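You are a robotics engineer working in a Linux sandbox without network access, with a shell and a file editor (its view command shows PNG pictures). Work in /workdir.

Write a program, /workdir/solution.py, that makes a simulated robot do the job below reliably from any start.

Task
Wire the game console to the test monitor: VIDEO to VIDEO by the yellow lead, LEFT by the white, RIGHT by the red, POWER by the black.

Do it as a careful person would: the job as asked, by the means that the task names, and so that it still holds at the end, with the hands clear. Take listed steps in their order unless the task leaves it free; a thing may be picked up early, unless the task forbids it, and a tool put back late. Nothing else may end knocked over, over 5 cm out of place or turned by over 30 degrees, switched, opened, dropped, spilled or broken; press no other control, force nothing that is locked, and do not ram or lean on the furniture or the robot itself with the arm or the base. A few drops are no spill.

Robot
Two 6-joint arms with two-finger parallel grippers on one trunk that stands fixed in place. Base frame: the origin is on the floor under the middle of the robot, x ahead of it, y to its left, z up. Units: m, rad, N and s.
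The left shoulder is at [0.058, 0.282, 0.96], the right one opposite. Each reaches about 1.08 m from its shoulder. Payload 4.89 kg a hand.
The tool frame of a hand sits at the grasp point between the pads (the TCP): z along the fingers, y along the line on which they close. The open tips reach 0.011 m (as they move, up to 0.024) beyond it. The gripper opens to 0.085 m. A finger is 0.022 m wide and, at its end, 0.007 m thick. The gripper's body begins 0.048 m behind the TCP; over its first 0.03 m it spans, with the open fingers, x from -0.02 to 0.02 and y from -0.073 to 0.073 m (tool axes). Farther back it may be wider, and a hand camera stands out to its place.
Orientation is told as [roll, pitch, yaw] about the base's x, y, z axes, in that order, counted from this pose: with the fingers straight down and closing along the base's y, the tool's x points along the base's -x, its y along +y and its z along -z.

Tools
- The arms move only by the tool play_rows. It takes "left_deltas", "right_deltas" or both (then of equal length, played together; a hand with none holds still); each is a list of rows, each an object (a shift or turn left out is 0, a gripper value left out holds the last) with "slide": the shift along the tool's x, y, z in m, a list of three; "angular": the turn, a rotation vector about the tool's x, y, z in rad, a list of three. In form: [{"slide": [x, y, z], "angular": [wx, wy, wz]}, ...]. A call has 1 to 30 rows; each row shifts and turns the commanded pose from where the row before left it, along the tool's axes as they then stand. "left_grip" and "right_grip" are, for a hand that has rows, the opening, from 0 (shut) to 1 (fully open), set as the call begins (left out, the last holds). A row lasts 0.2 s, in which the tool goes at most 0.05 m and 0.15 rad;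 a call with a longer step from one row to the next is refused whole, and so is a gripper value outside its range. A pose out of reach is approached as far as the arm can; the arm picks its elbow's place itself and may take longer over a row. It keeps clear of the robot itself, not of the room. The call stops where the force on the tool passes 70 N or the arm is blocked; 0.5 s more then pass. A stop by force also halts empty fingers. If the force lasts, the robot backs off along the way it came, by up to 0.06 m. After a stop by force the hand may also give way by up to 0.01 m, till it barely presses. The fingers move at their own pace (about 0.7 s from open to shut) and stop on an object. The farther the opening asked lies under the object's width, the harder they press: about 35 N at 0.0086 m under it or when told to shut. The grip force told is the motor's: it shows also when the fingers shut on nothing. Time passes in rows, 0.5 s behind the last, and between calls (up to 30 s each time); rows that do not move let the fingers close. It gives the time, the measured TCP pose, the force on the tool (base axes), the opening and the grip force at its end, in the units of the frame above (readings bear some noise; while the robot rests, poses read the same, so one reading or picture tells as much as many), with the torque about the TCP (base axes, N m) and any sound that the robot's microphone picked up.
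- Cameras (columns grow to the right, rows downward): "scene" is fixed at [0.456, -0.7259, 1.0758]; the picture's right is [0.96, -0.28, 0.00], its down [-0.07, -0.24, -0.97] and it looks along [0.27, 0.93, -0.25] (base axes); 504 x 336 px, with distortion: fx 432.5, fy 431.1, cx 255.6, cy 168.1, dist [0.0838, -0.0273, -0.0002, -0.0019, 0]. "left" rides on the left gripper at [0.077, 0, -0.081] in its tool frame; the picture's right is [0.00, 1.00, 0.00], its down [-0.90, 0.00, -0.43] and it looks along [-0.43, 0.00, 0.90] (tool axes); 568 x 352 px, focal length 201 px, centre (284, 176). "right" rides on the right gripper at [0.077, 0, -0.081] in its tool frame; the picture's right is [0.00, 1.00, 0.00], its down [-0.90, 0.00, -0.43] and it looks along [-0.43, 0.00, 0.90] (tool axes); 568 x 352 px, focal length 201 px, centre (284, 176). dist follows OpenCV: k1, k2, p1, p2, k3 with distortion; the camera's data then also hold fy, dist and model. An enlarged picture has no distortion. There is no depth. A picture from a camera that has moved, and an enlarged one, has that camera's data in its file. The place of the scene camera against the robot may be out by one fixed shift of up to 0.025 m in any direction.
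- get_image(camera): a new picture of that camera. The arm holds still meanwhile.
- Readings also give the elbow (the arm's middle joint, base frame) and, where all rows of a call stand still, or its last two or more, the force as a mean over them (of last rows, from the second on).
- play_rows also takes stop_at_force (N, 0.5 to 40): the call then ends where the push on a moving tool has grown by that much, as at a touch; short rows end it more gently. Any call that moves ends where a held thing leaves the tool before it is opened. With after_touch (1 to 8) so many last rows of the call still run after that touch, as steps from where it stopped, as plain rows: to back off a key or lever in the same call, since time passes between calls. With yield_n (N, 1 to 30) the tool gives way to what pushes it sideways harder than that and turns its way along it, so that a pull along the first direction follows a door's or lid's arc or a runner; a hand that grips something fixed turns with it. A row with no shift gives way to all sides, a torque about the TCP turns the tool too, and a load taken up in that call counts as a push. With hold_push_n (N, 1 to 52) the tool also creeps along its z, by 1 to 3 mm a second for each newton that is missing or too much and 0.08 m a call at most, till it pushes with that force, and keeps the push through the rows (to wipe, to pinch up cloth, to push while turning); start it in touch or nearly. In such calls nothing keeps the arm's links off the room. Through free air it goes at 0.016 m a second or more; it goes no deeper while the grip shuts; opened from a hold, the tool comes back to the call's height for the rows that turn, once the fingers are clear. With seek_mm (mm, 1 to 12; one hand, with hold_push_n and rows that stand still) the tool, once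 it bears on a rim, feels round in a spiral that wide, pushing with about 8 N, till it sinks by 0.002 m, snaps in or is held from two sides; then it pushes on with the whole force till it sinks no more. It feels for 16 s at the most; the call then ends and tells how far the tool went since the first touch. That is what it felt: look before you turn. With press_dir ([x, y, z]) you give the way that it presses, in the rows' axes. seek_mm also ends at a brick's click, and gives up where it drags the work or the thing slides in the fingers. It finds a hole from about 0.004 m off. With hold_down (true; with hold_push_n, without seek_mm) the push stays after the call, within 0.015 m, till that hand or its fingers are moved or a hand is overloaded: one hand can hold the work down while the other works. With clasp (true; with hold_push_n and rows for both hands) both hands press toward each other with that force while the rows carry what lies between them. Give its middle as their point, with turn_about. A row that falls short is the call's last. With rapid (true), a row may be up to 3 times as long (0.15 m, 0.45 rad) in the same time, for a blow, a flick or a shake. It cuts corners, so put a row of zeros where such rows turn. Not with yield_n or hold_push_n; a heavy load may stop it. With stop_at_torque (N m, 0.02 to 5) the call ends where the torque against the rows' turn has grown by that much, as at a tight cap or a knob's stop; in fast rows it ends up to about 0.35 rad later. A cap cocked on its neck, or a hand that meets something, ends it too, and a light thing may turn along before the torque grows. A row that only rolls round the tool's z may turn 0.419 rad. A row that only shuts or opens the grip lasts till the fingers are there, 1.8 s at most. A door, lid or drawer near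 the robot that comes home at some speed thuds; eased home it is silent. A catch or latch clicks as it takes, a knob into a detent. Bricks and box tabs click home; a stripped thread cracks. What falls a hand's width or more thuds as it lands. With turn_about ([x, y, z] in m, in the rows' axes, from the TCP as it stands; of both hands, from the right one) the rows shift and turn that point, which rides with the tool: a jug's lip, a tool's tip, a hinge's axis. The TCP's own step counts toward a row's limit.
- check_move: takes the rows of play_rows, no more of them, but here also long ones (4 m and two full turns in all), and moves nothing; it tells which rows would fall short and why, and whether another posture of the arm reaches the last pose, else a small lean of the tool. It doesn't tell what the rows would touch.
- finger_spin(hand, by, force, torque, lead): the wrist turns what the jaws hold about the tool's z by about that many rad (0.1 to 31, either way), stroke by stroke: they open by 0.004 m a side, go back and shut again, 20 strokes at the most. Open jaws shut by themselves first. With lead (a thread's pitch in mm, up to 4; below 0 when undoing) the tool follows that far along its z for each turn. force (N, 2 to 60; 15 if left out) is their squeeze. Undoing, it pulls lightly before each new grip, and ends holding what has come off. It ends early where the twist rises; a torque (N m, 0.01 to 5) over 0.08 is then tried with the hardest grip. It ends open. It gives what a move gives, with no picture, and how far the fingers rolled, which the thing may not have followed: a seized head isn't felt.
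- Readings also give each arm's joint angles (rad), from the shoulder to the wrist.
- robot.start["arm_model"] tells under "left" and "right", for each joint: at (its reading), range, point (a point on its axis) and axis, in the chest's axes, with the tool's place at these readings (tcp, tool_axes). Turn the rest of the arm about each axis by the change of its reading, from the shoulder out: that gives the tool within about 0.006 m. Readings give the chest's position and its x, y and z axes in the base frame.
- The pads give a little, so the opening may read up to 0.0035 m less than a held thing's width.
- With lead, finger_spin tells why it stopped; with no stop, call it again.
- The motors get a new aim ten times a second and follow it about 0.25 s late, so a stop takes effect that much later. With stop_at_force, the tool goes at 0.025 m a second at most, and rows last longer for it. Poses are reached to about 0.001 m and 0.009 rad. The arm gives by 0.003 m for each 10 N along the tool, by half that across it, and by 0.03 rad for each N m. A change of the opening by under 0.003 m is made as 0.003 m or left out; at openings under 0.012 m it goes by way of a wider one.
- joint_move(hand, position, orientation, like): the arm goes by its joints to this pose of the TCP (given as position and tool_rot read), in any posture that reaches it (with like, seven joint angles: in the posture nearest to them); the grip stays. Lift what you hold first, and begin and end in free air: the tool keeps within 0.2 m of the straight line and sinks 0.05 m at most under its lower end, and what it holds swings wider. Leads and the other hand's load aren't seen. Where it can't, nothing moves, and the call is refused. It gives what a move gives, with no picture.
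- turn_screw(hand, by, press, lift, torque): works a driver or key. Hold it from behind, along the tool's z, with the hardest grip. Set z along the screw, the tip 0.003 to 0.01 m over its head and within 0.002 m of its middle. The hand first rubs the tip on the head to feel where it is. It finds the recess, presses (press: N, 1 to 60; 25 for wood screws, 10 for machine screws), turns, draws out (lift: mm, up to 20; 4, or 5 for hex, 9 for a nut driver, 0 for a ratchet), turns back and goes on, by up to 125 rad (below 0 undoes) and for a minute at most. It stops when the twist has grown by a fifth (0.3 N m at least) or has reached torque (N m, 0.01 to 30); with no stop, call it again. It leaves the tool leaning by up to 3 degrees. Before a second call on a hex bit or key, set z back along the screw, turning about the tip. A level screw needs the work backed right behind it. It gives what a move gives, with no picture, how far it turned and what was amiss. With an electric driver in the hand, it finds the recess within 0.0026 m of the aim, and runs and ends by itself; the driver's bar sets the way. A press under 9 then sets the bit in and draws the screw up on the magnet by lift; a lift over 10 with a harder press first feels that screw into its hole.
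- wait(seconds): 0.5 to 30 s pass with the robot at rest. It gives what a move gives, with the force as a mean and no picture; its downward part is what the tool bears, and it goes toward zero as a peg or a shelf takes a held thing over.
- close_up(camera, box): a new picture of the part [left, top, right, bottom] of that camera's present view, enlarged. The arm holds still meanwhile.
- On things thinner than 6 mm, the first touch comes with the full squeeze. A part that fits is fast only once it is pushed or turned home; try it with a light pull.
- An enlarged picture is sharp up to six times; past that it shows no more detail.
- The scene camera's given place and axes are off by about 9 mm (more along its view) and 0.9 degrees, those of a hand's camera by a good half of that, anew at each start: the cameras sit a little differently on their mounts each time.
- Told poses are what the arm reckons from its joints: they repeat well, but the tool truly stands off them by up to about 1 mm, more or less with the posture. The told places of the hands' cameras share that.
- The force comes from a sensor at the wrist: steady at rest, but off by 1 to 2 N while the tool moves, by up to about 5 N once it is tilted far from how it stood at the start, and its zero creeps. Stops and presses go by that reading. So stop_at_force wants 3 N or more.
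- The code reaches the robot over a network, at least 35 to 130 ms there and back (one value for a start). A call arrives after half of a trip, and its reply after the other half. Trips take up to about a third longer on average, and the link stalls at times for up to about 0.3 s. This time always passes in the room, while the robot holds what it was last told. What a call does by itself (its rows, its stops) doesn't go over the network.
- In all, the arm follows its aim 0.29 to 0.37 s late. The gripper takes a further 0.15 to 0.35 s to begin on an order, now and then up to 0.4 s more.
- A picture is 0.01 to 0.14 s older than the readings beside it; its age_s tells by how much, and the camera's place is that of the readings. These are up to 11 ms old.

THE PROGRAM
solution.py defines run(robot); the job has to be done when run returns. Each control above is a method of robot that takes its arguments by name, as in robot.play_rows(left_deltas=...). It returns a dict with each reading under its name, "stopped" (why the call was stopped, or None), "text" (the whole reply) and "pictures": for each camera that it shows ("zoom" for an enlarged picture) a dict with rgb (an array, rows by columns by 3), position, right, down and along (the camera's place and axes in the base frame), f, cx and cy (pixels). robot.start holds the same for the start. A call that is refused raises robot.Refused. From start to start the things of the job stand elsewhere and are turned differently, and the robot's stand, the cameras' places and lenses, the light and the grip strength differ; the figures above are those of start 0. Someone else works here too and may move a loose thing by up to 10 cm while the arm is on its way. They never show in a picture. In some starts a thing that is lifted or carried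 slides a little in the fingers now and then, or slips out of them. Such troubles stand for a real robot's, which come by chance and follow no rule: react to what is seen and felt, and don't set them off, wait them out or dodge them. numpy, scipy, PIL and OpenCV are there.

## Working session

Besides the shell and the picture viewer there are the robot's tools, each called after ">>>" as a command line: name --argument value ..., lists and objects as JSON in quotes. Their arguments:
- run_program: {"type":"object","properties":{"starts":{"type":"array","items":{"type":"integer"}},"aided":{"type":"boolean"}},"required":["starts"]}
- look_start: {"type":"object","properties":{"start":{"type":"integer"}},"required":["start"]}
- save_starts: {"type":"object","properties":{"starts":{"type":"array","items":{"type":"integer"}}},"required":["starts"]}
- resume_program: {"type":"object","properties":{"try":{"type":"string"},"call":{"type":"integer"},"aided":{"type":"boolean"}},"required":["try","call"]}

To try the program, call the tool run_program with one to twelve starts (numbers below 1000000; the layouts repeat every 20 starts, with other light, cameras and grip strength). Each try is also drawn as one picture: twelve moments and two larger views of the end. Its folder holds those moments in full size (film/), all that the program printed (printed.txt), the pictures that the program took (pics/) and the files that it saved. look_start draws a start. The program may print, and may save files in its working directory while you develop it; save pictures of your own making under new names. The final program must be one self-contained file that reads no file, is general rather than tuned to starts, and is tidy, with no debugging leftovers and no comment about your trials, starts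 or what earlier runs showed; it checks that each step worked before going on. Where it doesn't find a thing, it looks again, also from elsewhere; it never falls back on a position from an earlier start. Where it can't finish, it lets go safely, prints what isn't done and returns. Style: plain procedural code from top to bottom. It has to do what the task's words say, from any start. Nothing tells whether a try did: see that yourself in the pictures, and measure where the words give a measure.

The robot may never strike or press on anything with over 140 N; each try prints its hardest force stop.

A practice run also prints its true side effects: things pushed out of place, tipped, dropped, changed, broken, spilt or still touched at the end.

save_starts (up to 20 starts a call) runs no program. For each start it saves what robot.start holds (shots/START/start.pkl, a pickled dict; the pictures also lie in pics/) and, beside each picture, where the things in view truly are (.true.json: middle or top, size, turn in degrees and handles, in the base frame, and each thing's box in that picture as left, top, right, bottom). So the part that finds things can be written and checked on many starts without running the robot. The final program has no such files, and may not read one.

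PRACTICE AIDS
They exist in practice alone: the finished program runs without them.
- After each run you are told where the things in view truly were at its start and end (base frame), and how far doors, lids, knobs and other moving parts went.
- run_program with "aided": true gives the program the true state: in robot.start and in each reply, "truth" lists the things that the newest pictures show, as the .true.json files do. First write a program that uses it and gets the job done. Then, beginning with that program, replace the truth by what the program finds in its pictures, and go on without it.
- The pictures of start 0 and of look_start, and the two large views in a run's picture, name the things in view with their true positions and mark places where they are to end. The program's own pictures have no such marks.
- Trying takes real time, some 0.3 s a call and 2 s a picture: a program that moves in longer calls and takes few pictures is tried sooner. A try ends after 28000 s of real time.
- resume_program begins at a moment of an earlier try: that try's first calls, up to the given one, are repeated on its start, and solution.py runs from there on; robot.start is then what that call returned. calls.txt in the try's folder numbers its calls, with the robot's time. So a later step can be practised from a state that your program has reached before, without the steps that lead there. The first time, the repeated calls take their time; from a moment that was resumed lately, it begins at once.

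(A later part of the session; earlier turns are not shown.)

```bash
cd /workdir && cat solution.py | tail -60 | head -30; cat tmp/t1.py; cat tmp/vl.py; cat dev/e4.py; ls runs/007_start6
```

```text
            else:
                views.append((view, see_rings(view, 0.005)))
        adjust(views)
    adjust([(view, see_rings(mounted(view, world["mounts"][view["hand"]]))) for view, _ in views])
    return all(sum(len(rings) > 1 for view, rings in views if view["hand"] == hand) >= 4 for hand in HANDS)


def run(robot):
    begin(robot)
    print(find_devices(robot), world["devices"])
    print(calibrate(robot), world["devices"], world["mounts"], world["table"])
    mid = np.mean([p[:3] for p in world["devices"].values()], 0); mid[2] = world["table"]
    for dx, dy, z, lean in ((-0.13, 0.16, 0.21, 0.0), (-0.2, 0.26, 0.17, 0.15)):
        move_both(robot, {h: [(mid + [dx, SIDE[h] * dy, z], tool_axes(0, lean))] for h in HANDS}, settle=1)
        for h in HANDS:
            for y in (-0.19, 0.19):
                look_at(robot, h, mid + [-0.14, y, 0], 1.7)
    for h in HANDS: take_view(robot, h, np.array([284., 230.]), 3)


# ---- development wrapper
import pickle as _pickle, time as _time, copy as _copy
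_views = []
_take = take_view
def take_view(robot, hand, centre=None, zoom=1.0):
    v = _take(robot, hand, centre, zoom)
    import inspect
    tag = "/".join(f.function for f in inspect.stack()[1:4] if f.function not in ("look_at", "run", "_run0"))
    v["id"] = len(_views)
    _views.append(0)
import sys,time,json; sys.path.insert(0,'tmp')
from vl import *
exec(''.join(open(f'dev/{n}.py').read() for n in ('a_motion','b_devices','c_leads')))
np.set_printoptions(precision=4,suppress=True,linewidth=200)
ims=[]
PAL={'yellow':(255,220,0),'red':(255,40,40),'black':(60,90,255),'white':(255,255,255)}
for s in (3,6,7,11,13,16,17,18):
    V=load(f'runs/007_start{s}'); world.clear(); world.update(V[-1][2]); world['table']-=0.0005
    T=[t for c in ('scene','left','right') for t in json.load(open(f'shots/{s}/pics/000_{c}.true.json'))['things']]
    t0=time.time()
    views=[add_colour_maps(dec(v)) for _,v,_ in V[-10:-2]]
    ch=build_chart(views); t1=time.time()
    im=np.clip(ch['strength']@np.array([PAL[c] for c in COLOURS]),0,255).astype(np.uint8)
    im=cv2.resize(im,None,fx=1.5,fy=1.5)
    out=[]
    for c in COLOURS:
        fits=[fit_plug(views,c,g,[0.002,0.002,0.003,0.15,0.12]) for g in plug_guesses(ch,c,4)]
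        P=loose_plugs(views,ch,c,2,[])
        e=[]
        for p in P:
            t=min([t for t in T if t['name']==c+' plug'],key=lambda t:np.linalg.norm(t['centre']-p[:3]))
            a=heading(np.radians(t['yaw']+90)); d=p[:3]-t['centre']
            e.append([round(1000*d@a,1),round(1000*np.cross(a,d)[2],1),round(1000*d[2],1),round(np.degrees(p[3])-t['yaw']-90),round(np.degrees(p[4]))])
        path,st=trace_cord(ch,c,P[0],P[1])
        cv2.polylines(im,[(((path[:,:2]-ch['origin'][:2])/CELL+.5)*1.5)[:,::-1].astype(np.int32)],False,(0,160,0),1)
        print(s,c,[round(f[1],2) for f in fits],np.array(e).tolist(),len(path),round(st,2))
    print('time',round(t1-t0,1),round(time.time()-t1,1))
    ims.append(im)
mont(ims,2)
import pickle, cv2, numpy as np
def load(run):
    out=[]
    with open(run+'/views.pkl','rb') as fh:
        while True:
            try: tag,v,w=pickle.load(fh)
            except EOFError: break
            out.append((tag,v,w))
    return out
def dec(v):
    return dict(v,rgb=cv2.imdecode(v['rgb'],1).astype(np.float32))
def mont(ims,cols,sc=1.0,out='tmp/m.png',labels=None):
    h=max(i.shape[0] for i in ims); w=max(i.shape[1] for i in ims); o=[]
    for k,i in enumerate(ims):
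        c=np.zeros((h,w,3),np.uint8); i=np.clip(i,0,255).astype(np.uint8)
        c[:i.shape[0],:i.shape[1]]=i[...,::-1] if i.ndim==3 else i[...,None]
        if sc!=1: c=cv2.resize(c,None,fx=sc,fy=sc,interpolation=cv2.INTER_AREA if sc<1 else cv2.INTER_CUBIC)
        if labels: cv2.putText(c,str(labels[k]),(3,14),0,0.5,(0,255,0),1)
        o.append(c)
    while len(o)%cols: o.append(np.zeros_like(o[0]))
    cv2.imwrite(out,np.vstack([np.hstack(o[i:i+cols]) for i in range(0,len(o),cols)]))
if __name__=='__main__':
    import sys
    V=load(sys.argv[1]); ids=[int(a) for a in sys.argv[4:]]
    mont([dec(V[i][1])['rgb'] for i in ids],int(sys.argv[2]),float(sys.argv[3]),labels=ids)
TILT = 0.45
def st(robot, hand, tag, r=None):
    p, R = pose(hand)
    print(tag, "t", S["time_s"], "tip", np.round(p + 0.0235 * R[:, 2], 4), "rot", S[hand + "_tool_rot"], "F", S[hand + "_contact_force"], "open", S[hand + "_opening"], S[hand + "_gripper_force"])
    if r:
        extra = [l for l in r["text"].split("\n") if not l.startswith(("left", "right", "time_s", "chest"))]
        if extra: print("     ", extra)
def tipmove(robot, hand, tip, yaw, **kw):
    R = axes(0, -TILT, yaw)
    return move(robot, hand, np.array(tip) - 0.0235 * R[:, 2], R, **kw)
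TR = {}
def look(robot, cam, tag):
    r = keep(tag, robot.get_image(camera=cam))
    names = {t["name"] for t in r["truth"]}
    for n in names:
        new = [t for t in r["truth"] if t["name"] == n]
        TR[n] = new + ([t for t in TR.get(n, []) if np.linalg.norm(np.subtract(t["centre"], new[0]["centre"])) > 0.02][:1] if len(new) == 1 and "plug" in n else [])
    return r
OFF = {"game console": dict(black=0.066, yellow=0.022, white=-0.022, red=-0.066), "test monitor": dict(black=0.088, white=0.044, yellow=0.0, red=-0.044)}
def socket(dev, col):
    t = TR[dev][0]; yaw = np.radians(t["yaw"] + 90)
    a = np.array([np.cos(yaw), np.sin(yaw), 0]); b = np.array([-a[1], a[0], 0])
    p = np.array(t["centre"]) - 0.065 * a + OFF[dev][col] * b; p[2] = 0.7737
    return p, yaw
def run(robot):
    import time
    t0 = time.time()
    note(robot.start)
    park = {"left": [0.5, 0.42, 0.95], "right": [0.5, -0.42, 0.95]}
    tipmove(robot, "left", [0.66, 0.15, 0.85], 0, grip=0.27); look(robot, "left", "s00")
    tipmove(robot, "left", park["left"], 0, grip=0.27)
    tipmove(robot, "right", [0.68, -0.05, 0.95], 0, grip=0.27)
    look(robot, "right", "s0"); cur = "right"
    C, M = "game console", "test monitor"
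    for col, dev in [("black", C), ("black", M), ("red", M), ("red", C), ("yellow", M), ("yellow", C), ("white", C), ("white", M)]:
        sock, syaw = socket(dev, col)
        ps = [t for t in TR[col + " plug"] if not (t["centre"][2] > 0.768 and t["centre"][0] > sock[0] - 0.025)]
        t = (max if dev == C else min)(ps, key=lambda t: t["centre"][1])
        print("====", col, dev, t["centre"], t["yaw"], t["tilt"], time.time() - t0)
        h = "left" if t["centre"][1] + sock[1] > 0 else "right"
        if h != cur: tipmove(robot, cur, park[cur], 0); cur = h
        yaw = np.radians(t["yaw"] + 90); a = np.array([np.cos(yaw), np.sin(yaw), 0])
        g = np.array(t["centre"]) - (0.001 if col == "black" else 0.004) * a; g[2] = 0.7455
        tipmove(robot, h, g + [0, 0, 0.07], yaw, grip=0.27)
        look(robot, h, "pre")
        r = tipmove(robot, h, g + [0, 0, 0.01], yaw, step=0.03)
        r = tipmove(robot, h, g, yaw, step=0.01); st(robot, h, "down", r)
        r = play(robot, h, [{}] * 3, grip=0); st(robot, h, "shut", r)
        tipmove(robot, h, g + [0, 0, 0.06], yaw)
        a = np.array([np.cos(syaw), np.sin(syaw), 0])
        r = tipmove(robot, h, sock - 0.05 * a + [0, 0, 0.03], syaw, step=0.025); st(robot, h, "over", r)
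        r = tipmove(robot, h, sock - 0.035 * a, syaw)
        r = tipmove(robot, h, sock - 0.030 * a, syaw); st(robot, h, "front", r)
        keep("held", robot.close_up(camera=h, box=[213, 170, 355, 258]))
        p, R = pose(h)
        r = play(robot, h, [{}] * 3, hold_push_n=20, seek_mm=4, press_dir=(R.T @ a).tolist()); st(robot, h, "seek", r)
        r = play(robot, h, [{}] * 3, grip=0.25); st(robot, h, "open", r)
        p, R = pose(h)
        move(robot, h, p + [-0.02, 0, 0.06])
        tipmove(robot, h, [sock[0] - 0.07, (socket(C, "red")[0][1] - 0.05), 0.95], 0)
        look(robot, h, "after")
        print("    ", [(t["centre"], t["yaw"], t["tilt"]) for t in TR[col + " plug"]], TR[dev][0]["centre"], TR[dev][0]["yaw"])
calls.log
calls.txt
film
film.png
pics
printed.txt
solution.py
views.pkl
```

```bash
cd /workdir && ls shots shots/0 shots/0/pics; ls -la tmp/*.png
```

```text
shots:
0
1
10
11
12
13
14
15
16
17
18
19
2
3
4
5
6
7
8
9

shots/0:
pics
start.pkl

shots/0/pics:
000_left.json
000_left.png
000_left.true.json
000_right.json
000_right.png
000_right.true.json
000_scene.json
000_scene.png
000_scene.true.json
-rw-r--r-- 1 agent agent 1301297 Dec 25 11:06 tmp/a.png
-rw-r--r-- 1 agent agent 1297440 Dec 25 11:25 tmp/m.png
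-rw-r--r-- 1 agent agent 2995795 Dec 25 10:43 tmp/sheet_left_0.png
-rw-r--r-- 1 agent agent 2974014 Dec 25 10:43 tmp/sheet_left_1.png
-rw-r--r-- 1 agent agent 3107527 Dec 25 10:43 tmp/sheet_right_0.png
-rw-r--r-- 1 agent agent 2870525 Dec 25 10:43 tmp/sheet_right_1.png
-rw-r--r-- 1 agent agent 2750976 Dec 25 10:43 tmp/sheet_scene_0.png
-rw-r--r-- 1 agent agent 2859842 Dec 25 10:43 tmp/sheet_scene_1.png
-rw-r--r-- 1 agent agent  258556 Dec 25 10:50 tmp/topzk.png
-rw-r--r-- 1 agent agent  237572 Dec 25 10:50 tmp/topzy.png
```

View /workdir/tmp/m.png

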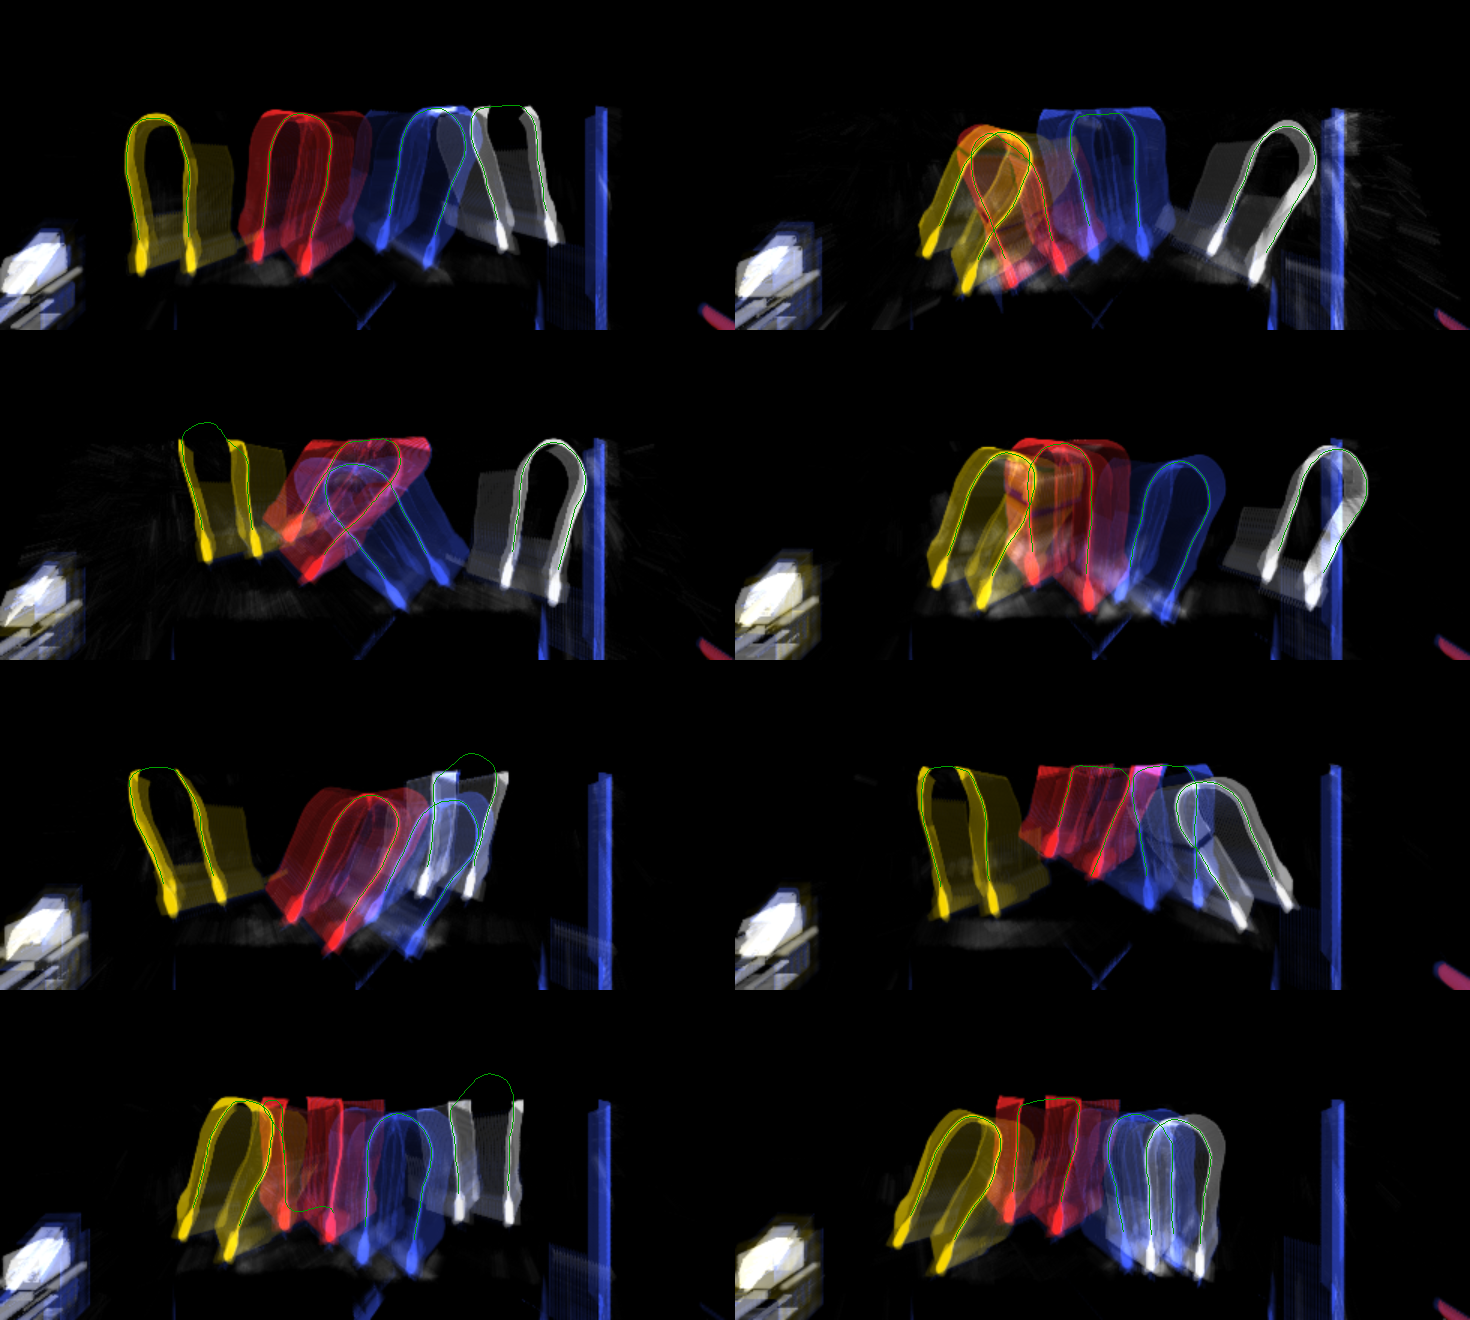

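View /workdir/runs/006_start6/film.png

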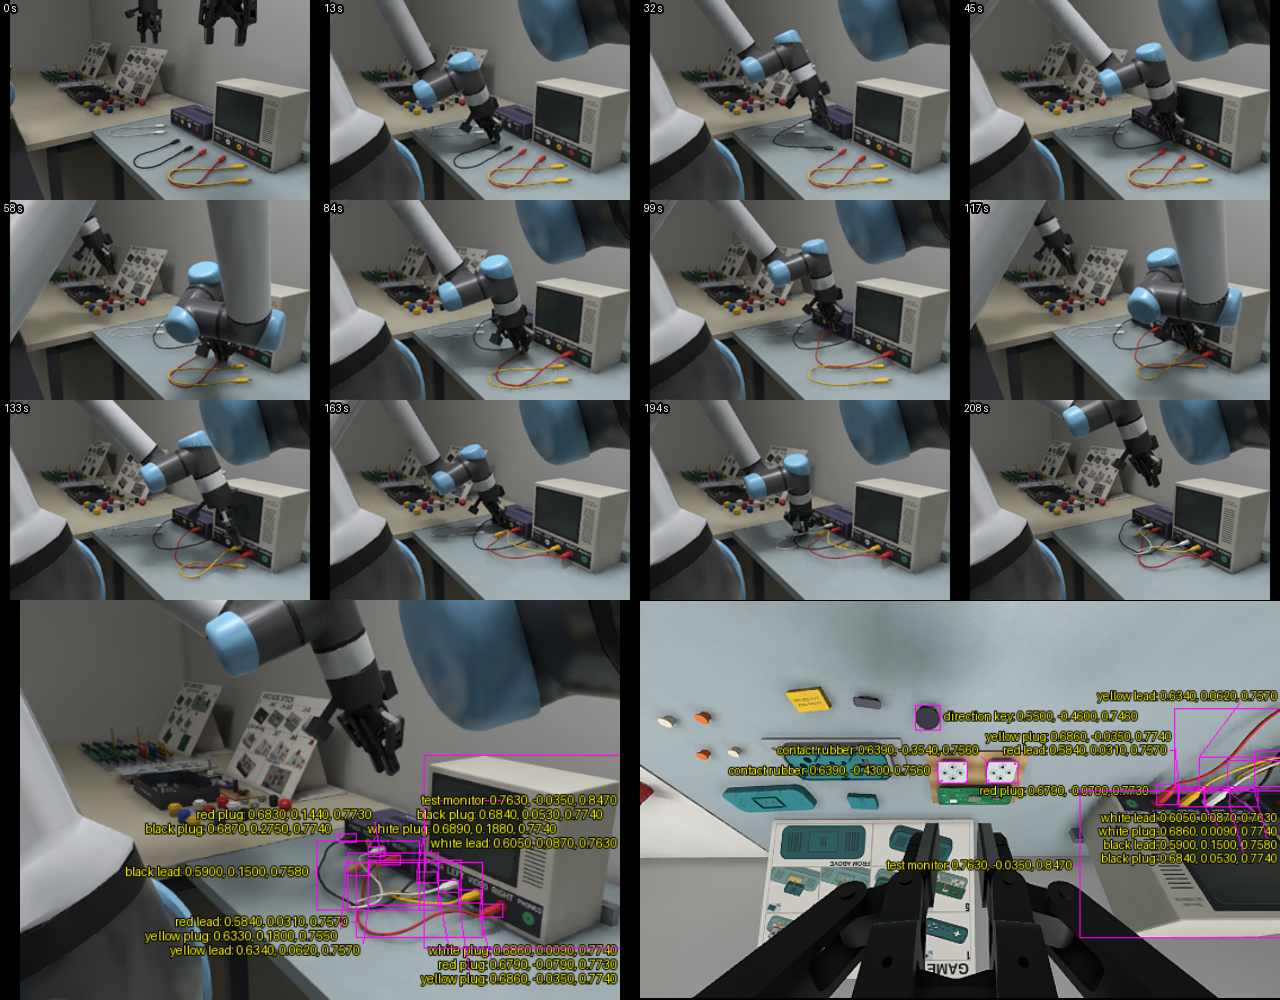

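```bash
cd /workdir && for r in 003_start0 004_start0 005_start0 005_start6; do echo == $r; wc -l runs/$r/printed.txt; done; grep -v '^ *\[\]' runs/004_start0/printed.txt | cut -c1-200 | head -70
```

```text
== 003_start0
0 runs/003_start0/printed.txt
== 004_start0
49 runs/004_start0/printed.txt
== 005_start0
12 runs/005_start0/printed.txt
== 005_start6
12 runs/005_start6/printed.txt
STOP stopped in row 20 (right hand): the force on the tool changed by as much as was asked; the commanded pose now lies on the row's line, as far along as the tool got
touch t 10.3 tip [ 0.7212 -0.1305  0.7447] rot [0.005, -0.452, 0.0] F [0.7, -1.9, 1.6] T [0.25, 0.16, 0.13] open 0.0251 0.0 stopped in row 20 (right hand): the force on the tool changed by as much as 
      ["stopped in row 20 (right hand): the force on the tool changed by as much as was asked; the commanded pose now lies on the row's line, as far along as the tool got"]
rest t 11.6 tip [ 0.7213 -0.1304  0.7447] rot [0.007, -0.452, 0.0] F [0.5, -1.8, 1.7] T [0.22, 0.16, 0.11] open 0.0251 0.1 None
up t 13.2 tip [ 0.7213 -0.1304  0.7447] rot [0.007, -0.452, 0.0] F [0.5, -1.9, 1.7] T [0.23, 0.18, 0.12] open 0.0251 0.1 None
up t 14.7 tip [ 0.7211 -0.1303  0.7455] rot [0.007, -0.452, 0.0] F [0.5, -1.8, 1.7] T [0.24, 0.16, 0.1] open 0.0251 0.0 None
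up t 16.2 tip [ 0.7211 -0.1303  0.7455] rot [0.007, -0.452, 0.0] F [0.4, -1.8, 1.5] T [0.23, 0.14, 0.11] open 0.0251 0.0 None
up t 17.7 tip [ 0.7212 -0.1304  0.7465] rot [0.007, -0.452, 0.0] F [0.5, -1.6, 1.4] T [0.2, 0.15, 0.1] open 0.0251 0.0 None
down t 21.3 tip [ 0.7911 -0.1904  0.7465] rot [0.002, -0.45, 0.088] F [0.4, -1.9, 1.2] T [0.23, 0.12, 0.11] open 0.0251 0.1 None
shut t 23.5 tip [ 0.791  -0.1904  0.7465] rot [-0.007, -0.447, 0.091] F [0.1, -1.6, 1.2] T [0.19, 0.09, 0.09] open 0.0119 34.6 None
    [([0.795, -0.191, 0.746], -84.0, 90), ([0.794, -0.256, 0.746], -85.0, 90)]
front t 25.9 tip [ 0.8041 -0.1384  0.774 ] rot [0.0, -0.458, -0.002] F [0.1, -2.1, 0.8] T [0.28, 0.08, 0.13] open 0.0119 34.6 None
front t 26.9 tip [ 0.8042 -0.1384  0.7743] rot [0.005, -0.449, -0.002] F [0.4, -1.7, 0.6] T [0.21, 0.1, 0.1] open 0.0119 35.1 None
    [([0.808, -0.139, 0.774], -89.0, 90), ([0.795, -0.256, 0.746], -94.0, 90)]
in t 28.6 tip [ 0.806  -0.1392  0.7742] rot [0.004, -0.449, -0.002] F [0.2, -1.6, 1.1] T [0.2, 0.11, 0.09] open 0.0119 34.5 None
in t 29.9 tip [ 0.8073 -0.1383  0.7744] rot [0.004, -0.449, -0.002] F [0.0, -1.6, 1.1] T [0.19, 0.08, 0.09] open 0.0119 34.8 None
in t 31.2 tip [ 0.809  -0.1387  0.7742] rot [0.004, -0.449, -0.002] F [0.4, -1.5, 0.8] T [0.18, 0.11, 0.08] open 0.0119 34.4 None
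in t 32.5 tip [ 0.8102 -0.1382  0.774 ] rot [0.004, -0.449, -0.002] F [0.2, -1.6, 1.2] T [0.2, 0.09, 0.09] open 0.0119 34.9 None
in t 33.9 tip [ 0.8121 -0.1385  0.7741] rot [0.005, -0.449, -0.002] F [-0.2, -1.3, 1.4] T [0.22, 0.1, 0.12] open 0.0119 34.4 None
in t 35.2 tip [ 0.8133 -0.1383  0.7744] rot [0.005, -0.447, -0.002] F [-1.7, -0.3, 1.2] T [0.23, 0.16, 0.13] open 0.0119 34.7 None
in t 36.5 tip [ 0.8142 -0.1386  0.7742] rot [0.005, -0.445, 0.0] F [-3.4, 0.0, 1.2] T [0.24, 0.23, 0.14] open 0.0119 34.5 None
in t 37.8 tip [ 0.8148 -0.1384  0.7743] rot [0.005, -0.443, 0.0] F [-5.1, -0.1, 1.6] T [0.24, 0.23, 0.15] open 0.0119 34.3 None
in t 39.2 tip [ 0.8175 -0.1383  0.7744] rot [0.005, -0.447, -0.002] F [-2.3, -1.0, 1.5] T [0.23, 0.17, 0.13] open 0.0119 34.7 None
in t 40.5 tip [ 0.8181 -0.1385  0.7744] rot [0.005, -0.445, 0.0] F [-5.0, -0.1, 1.5] T [0.23, 0.15, 0.15] open 0.0119 34.7 None
in t 41.8 tip [ 0.8187 -0.1382  0.7745] rot [0.004, -0.442, -0.002] F [-7.6, -1.6, 2.5] T [0.2, 0.2, 0.1] open 0.0119 35.2 None
in t 43.1 tip [ 0.8194 -0.1381  0.7744] rot [0.004, -0.44, -0.002] F [-11.0, -1.7, 2.8] T [0.21, 0.25, 0.1] open 0.0119 34.4 None
in t 44.5 tip [ 0.8202 -0.1381  0.7743] rot [0.0, -0.436, 0.0] F [-12.5, -1.8, 2.6] T [0.19, 0.29, 0.08] open 0.0119 34.8 None
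in t 45.8 tip [ 0.8234 -0.1383  0.7745] rot [0.002, -0.44, 0.0] F [-7.6, -0.8, 1.9] T [0.24, 0.22, 0.13] open 0.0119 34.8 None
      ['heard: snap']
in t 47.1 tip [ 0.8245 -0.1382  0.7743] rot [0.0, -0.438, 0.0] F [-9.3, -1.3, 1.7] T [0.24, 0.3, 0.11] open 0.0119 34.8 None
in t 48.4 tip [ 0.8245 -0.1382  0.7744] rot [0.0, -0.434, 0.0] F [-12.0, -1.9, 1.9] T [0.25, 0.35, 0.1] open 0.0119 34.8 None
in t 49.7 tip [ 0.8245 -0.1382  0.7744] rot [0.0, -0.431, 0.002] F [-17.5, -1.0, 2.9] T [0.23, 0.43, 0.1] open 0.0119 34.7 None
in t 51.1 tip [ 0.8246 -0.138   0.7743] rot [-0.001, -0.426, 0.0] F [-21.6, -2.7, 2.7] T [0.19, 0.52, 0.06] open 0.0119 34.8 None
in t 52.4 tip [ 0.8247 -0.138   0.7743] rot [-0.001, -0.424, 0.002] F [-24.8, -2.7, 2.9] T [0.18, 0.6, 0.07] open 0.0119 34.4 None
in t 53.7 tip [ 0.8255 -0.1379  0.774 ] rot [0.0, -0.419, 0.002] F [-28.0, -1.9, 2.8] T [0.21, 0.7, 0.09] open 0.0119 34.5 None
in t 55.1 tip [ 0.8265 -0.1382  0.7739] rot [0.0, -0.417, 0.002] F [-28.3, -1.8, 3.1] T [0.17, 0.72, 0.07] open 0.0119 34.8 None
in t 56.4 tip [ 0.8283 -0.138   0.7736] rot [0.0, -0.415, 0.002] F [-28.6, -1.6, 1.8] T [0.2, 0.77, 0.1] open 0.0119 35.2 None
in t 57.7 tip [ 0.8291 -0.138   0.7735] rot [0.0, -0.414, 0.002] F [-29.6, -1.6, 2.3] T [0.18, 0.76, 0.1] open 0.0119 34.8 None
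in t 59.0 tip [ 0.834  -0.138   0.7738] rot [0.0, -0.424, 0.002] F [-20.3, -2.7, 1.3] T [0.2, 0.6, 0.12] open 0.0119 34.9 None
in t 60.4 tip [ 0.8362 -0.1381  0.7739] rot [0.0, -0.426, 0.002] F [-19.3, -1.5, 0.9] T [0.22, 0.49, 0.14] open 0.0119 34.8 None
in t 61.7 tip [ 0.838  -0.1379  0.774 ] rot [0.0, -0.426, 0.002] F [-18.1, -0.6, 0.5] T [0.21, 0.5, 0.13] open 0.0119 34.6 None
    [([0.837, -0.138, 0.774], -90.0, 90), ([0.795, -0.256, 0.746], -101.0, 90)]
out t 63.4 tip [ 0.838  -0.1379  0.774 ] rot [0.0, -0.427, 0.002] F [-15.2, -0.8, 0.0] T [0.21, 0.49, 0.13] open 0.0119 34.7 None
out t 64.7 tip [ 0.8381 -0.1378  0.774 ] rot [0.002, -0.433, 0.002] F [-8.8, 1.1, -1.3] T [0.2, 0.41, 0.13] open 0.0119 34.7 None
out t 66.0 tip [ 0.838  -0.1378  0.7739] rot [0.002, -0.435, 0.002] F [-5.7, 0.9, -1.7] T [0.22, 0.36, 0.12] open 0.0119 34.6 None
out t 67.3 tip [ 0.8379 -0.1379  0.7737] rot [0.003, -0.441, 0.002] F [1.9, 2.4, -2.4] T [0.28, 0.21, 0.19] open 0.0119 34.4 None
out t 68.7 tip [ 0.8379 -0.1379  0.7738] rot [0.004, -0.445, 0.002] F [5.2, 2.1, -2.8] T [0.31, 0.15, 0.2] open 0.0119 34.9 None
open t 71.0 tip [ 0.8379 -0.1379  0.7738] rot [0.005, -0.445, 0.002] F [0.1, -1.8, 1.1] T [0.22, 0.08, 0.09] open 0.0259 0.1 None
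    [([0.837, -0.139, 0.774], -90.0, 91), ([0.795, -0.256, 0.746], -101.0, 90)]
```

```bash
cd /workdir && cut -c1-210 runs/003_start0/printed.txt | head -50; ls runs/006_start6/pics | head -50; cat tmp/logm.py
```

```text
000_left.json
000_left.png
000_right.json
000_right.png
000_scene.json
000_scene.png
002_left.json
002_left.png
006_right.json
006_right.png
009_left.json
009_left.png
019_zoom.json
019_zoom.png
025_left.json
025_left.png
028_left.json
028_left.png
037_zoom.json
037_zoom.png
043_left.json
043_left.png
047_right.json
047_right.png
056_zoom.json
056_zoom.png
062_right.json
062_right.png
066_left.json
066_left.png
076_zoom.json
076_zoom.png
082_left.json
082_left.png
086_right.json
086_right.png
096_zoom.json
096_zoom.png
102_right.json
102_right.png
106_left.json
106_left.png
115_zoom.json
115_zoom.png
121_left.json
121_left.png
123_left.json
123_left.png
132_zoom.json
132_zoom.png
import sys, cv2, numpy as np, pickle
# usage: logm.py run cols scale tags...
L=pickle.load(open(sys.argv[1]+'/log.pkl','rb')); cols=int(sys.argv[2]); sc=float(sys.argv[3]); tags=sys.argv[4:]
ims=[]
for tag,S,r in L:
    if tags and not any(tag==t or (t.endswith('*') and tag.startswith(t[:-1])) for t in tags): continue
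    for c,p in r['pictures'].items():
        im=p['rgb'][...,::-1]
        cv=np.zeros((352,568,3),np.uint8); s=min(568/im.shape[1],352/im.shape[0])
        if abs(s-1)>1e-3: im=cv2.resize(im,None,fx=s,fy=s,interpolation=cv2.INTER_AREA)
        cv[:im.shape[0],:im.shape[1]]=im[:352,:568]
        cv=cv2.resize(cv,None,fx=sc,fy=sc,interpolation=cv2.INTER_AREA if sc<1 else cv2.INTER_CUBIC)
        cv2.putText(cv,tag,(3,14),0,0.45,(0,255,255),1); ims.append(cv)
while len(ims)%cols: ims.append(np.zeros_like(ims[0]))
cv2.imwrite('tmp/m.png',np.vstack([np.hstack(ims[i:i+cols]) for i in range(0,len(ims),cols)]))
```

```bash
cd /workdir && python3 - <<'E'
import cv2,glob,numpy as np
fs=sorted(glob.glob('runs/006_start6/pics/*_zoom.png'))
ims=[cv2.resize(cv2.imread(f),(426,264)) for f in fs][:8]
print([cv2.imread(f).shape for f in fs[:2]])
cv2.imwrite('tmp/m.png',np.vstack([np.hstack(ims[:4]),np.hstack(ims[4:8])]))
E
```

```text
[(352, 568, 3), (352, 568, 3)]
```

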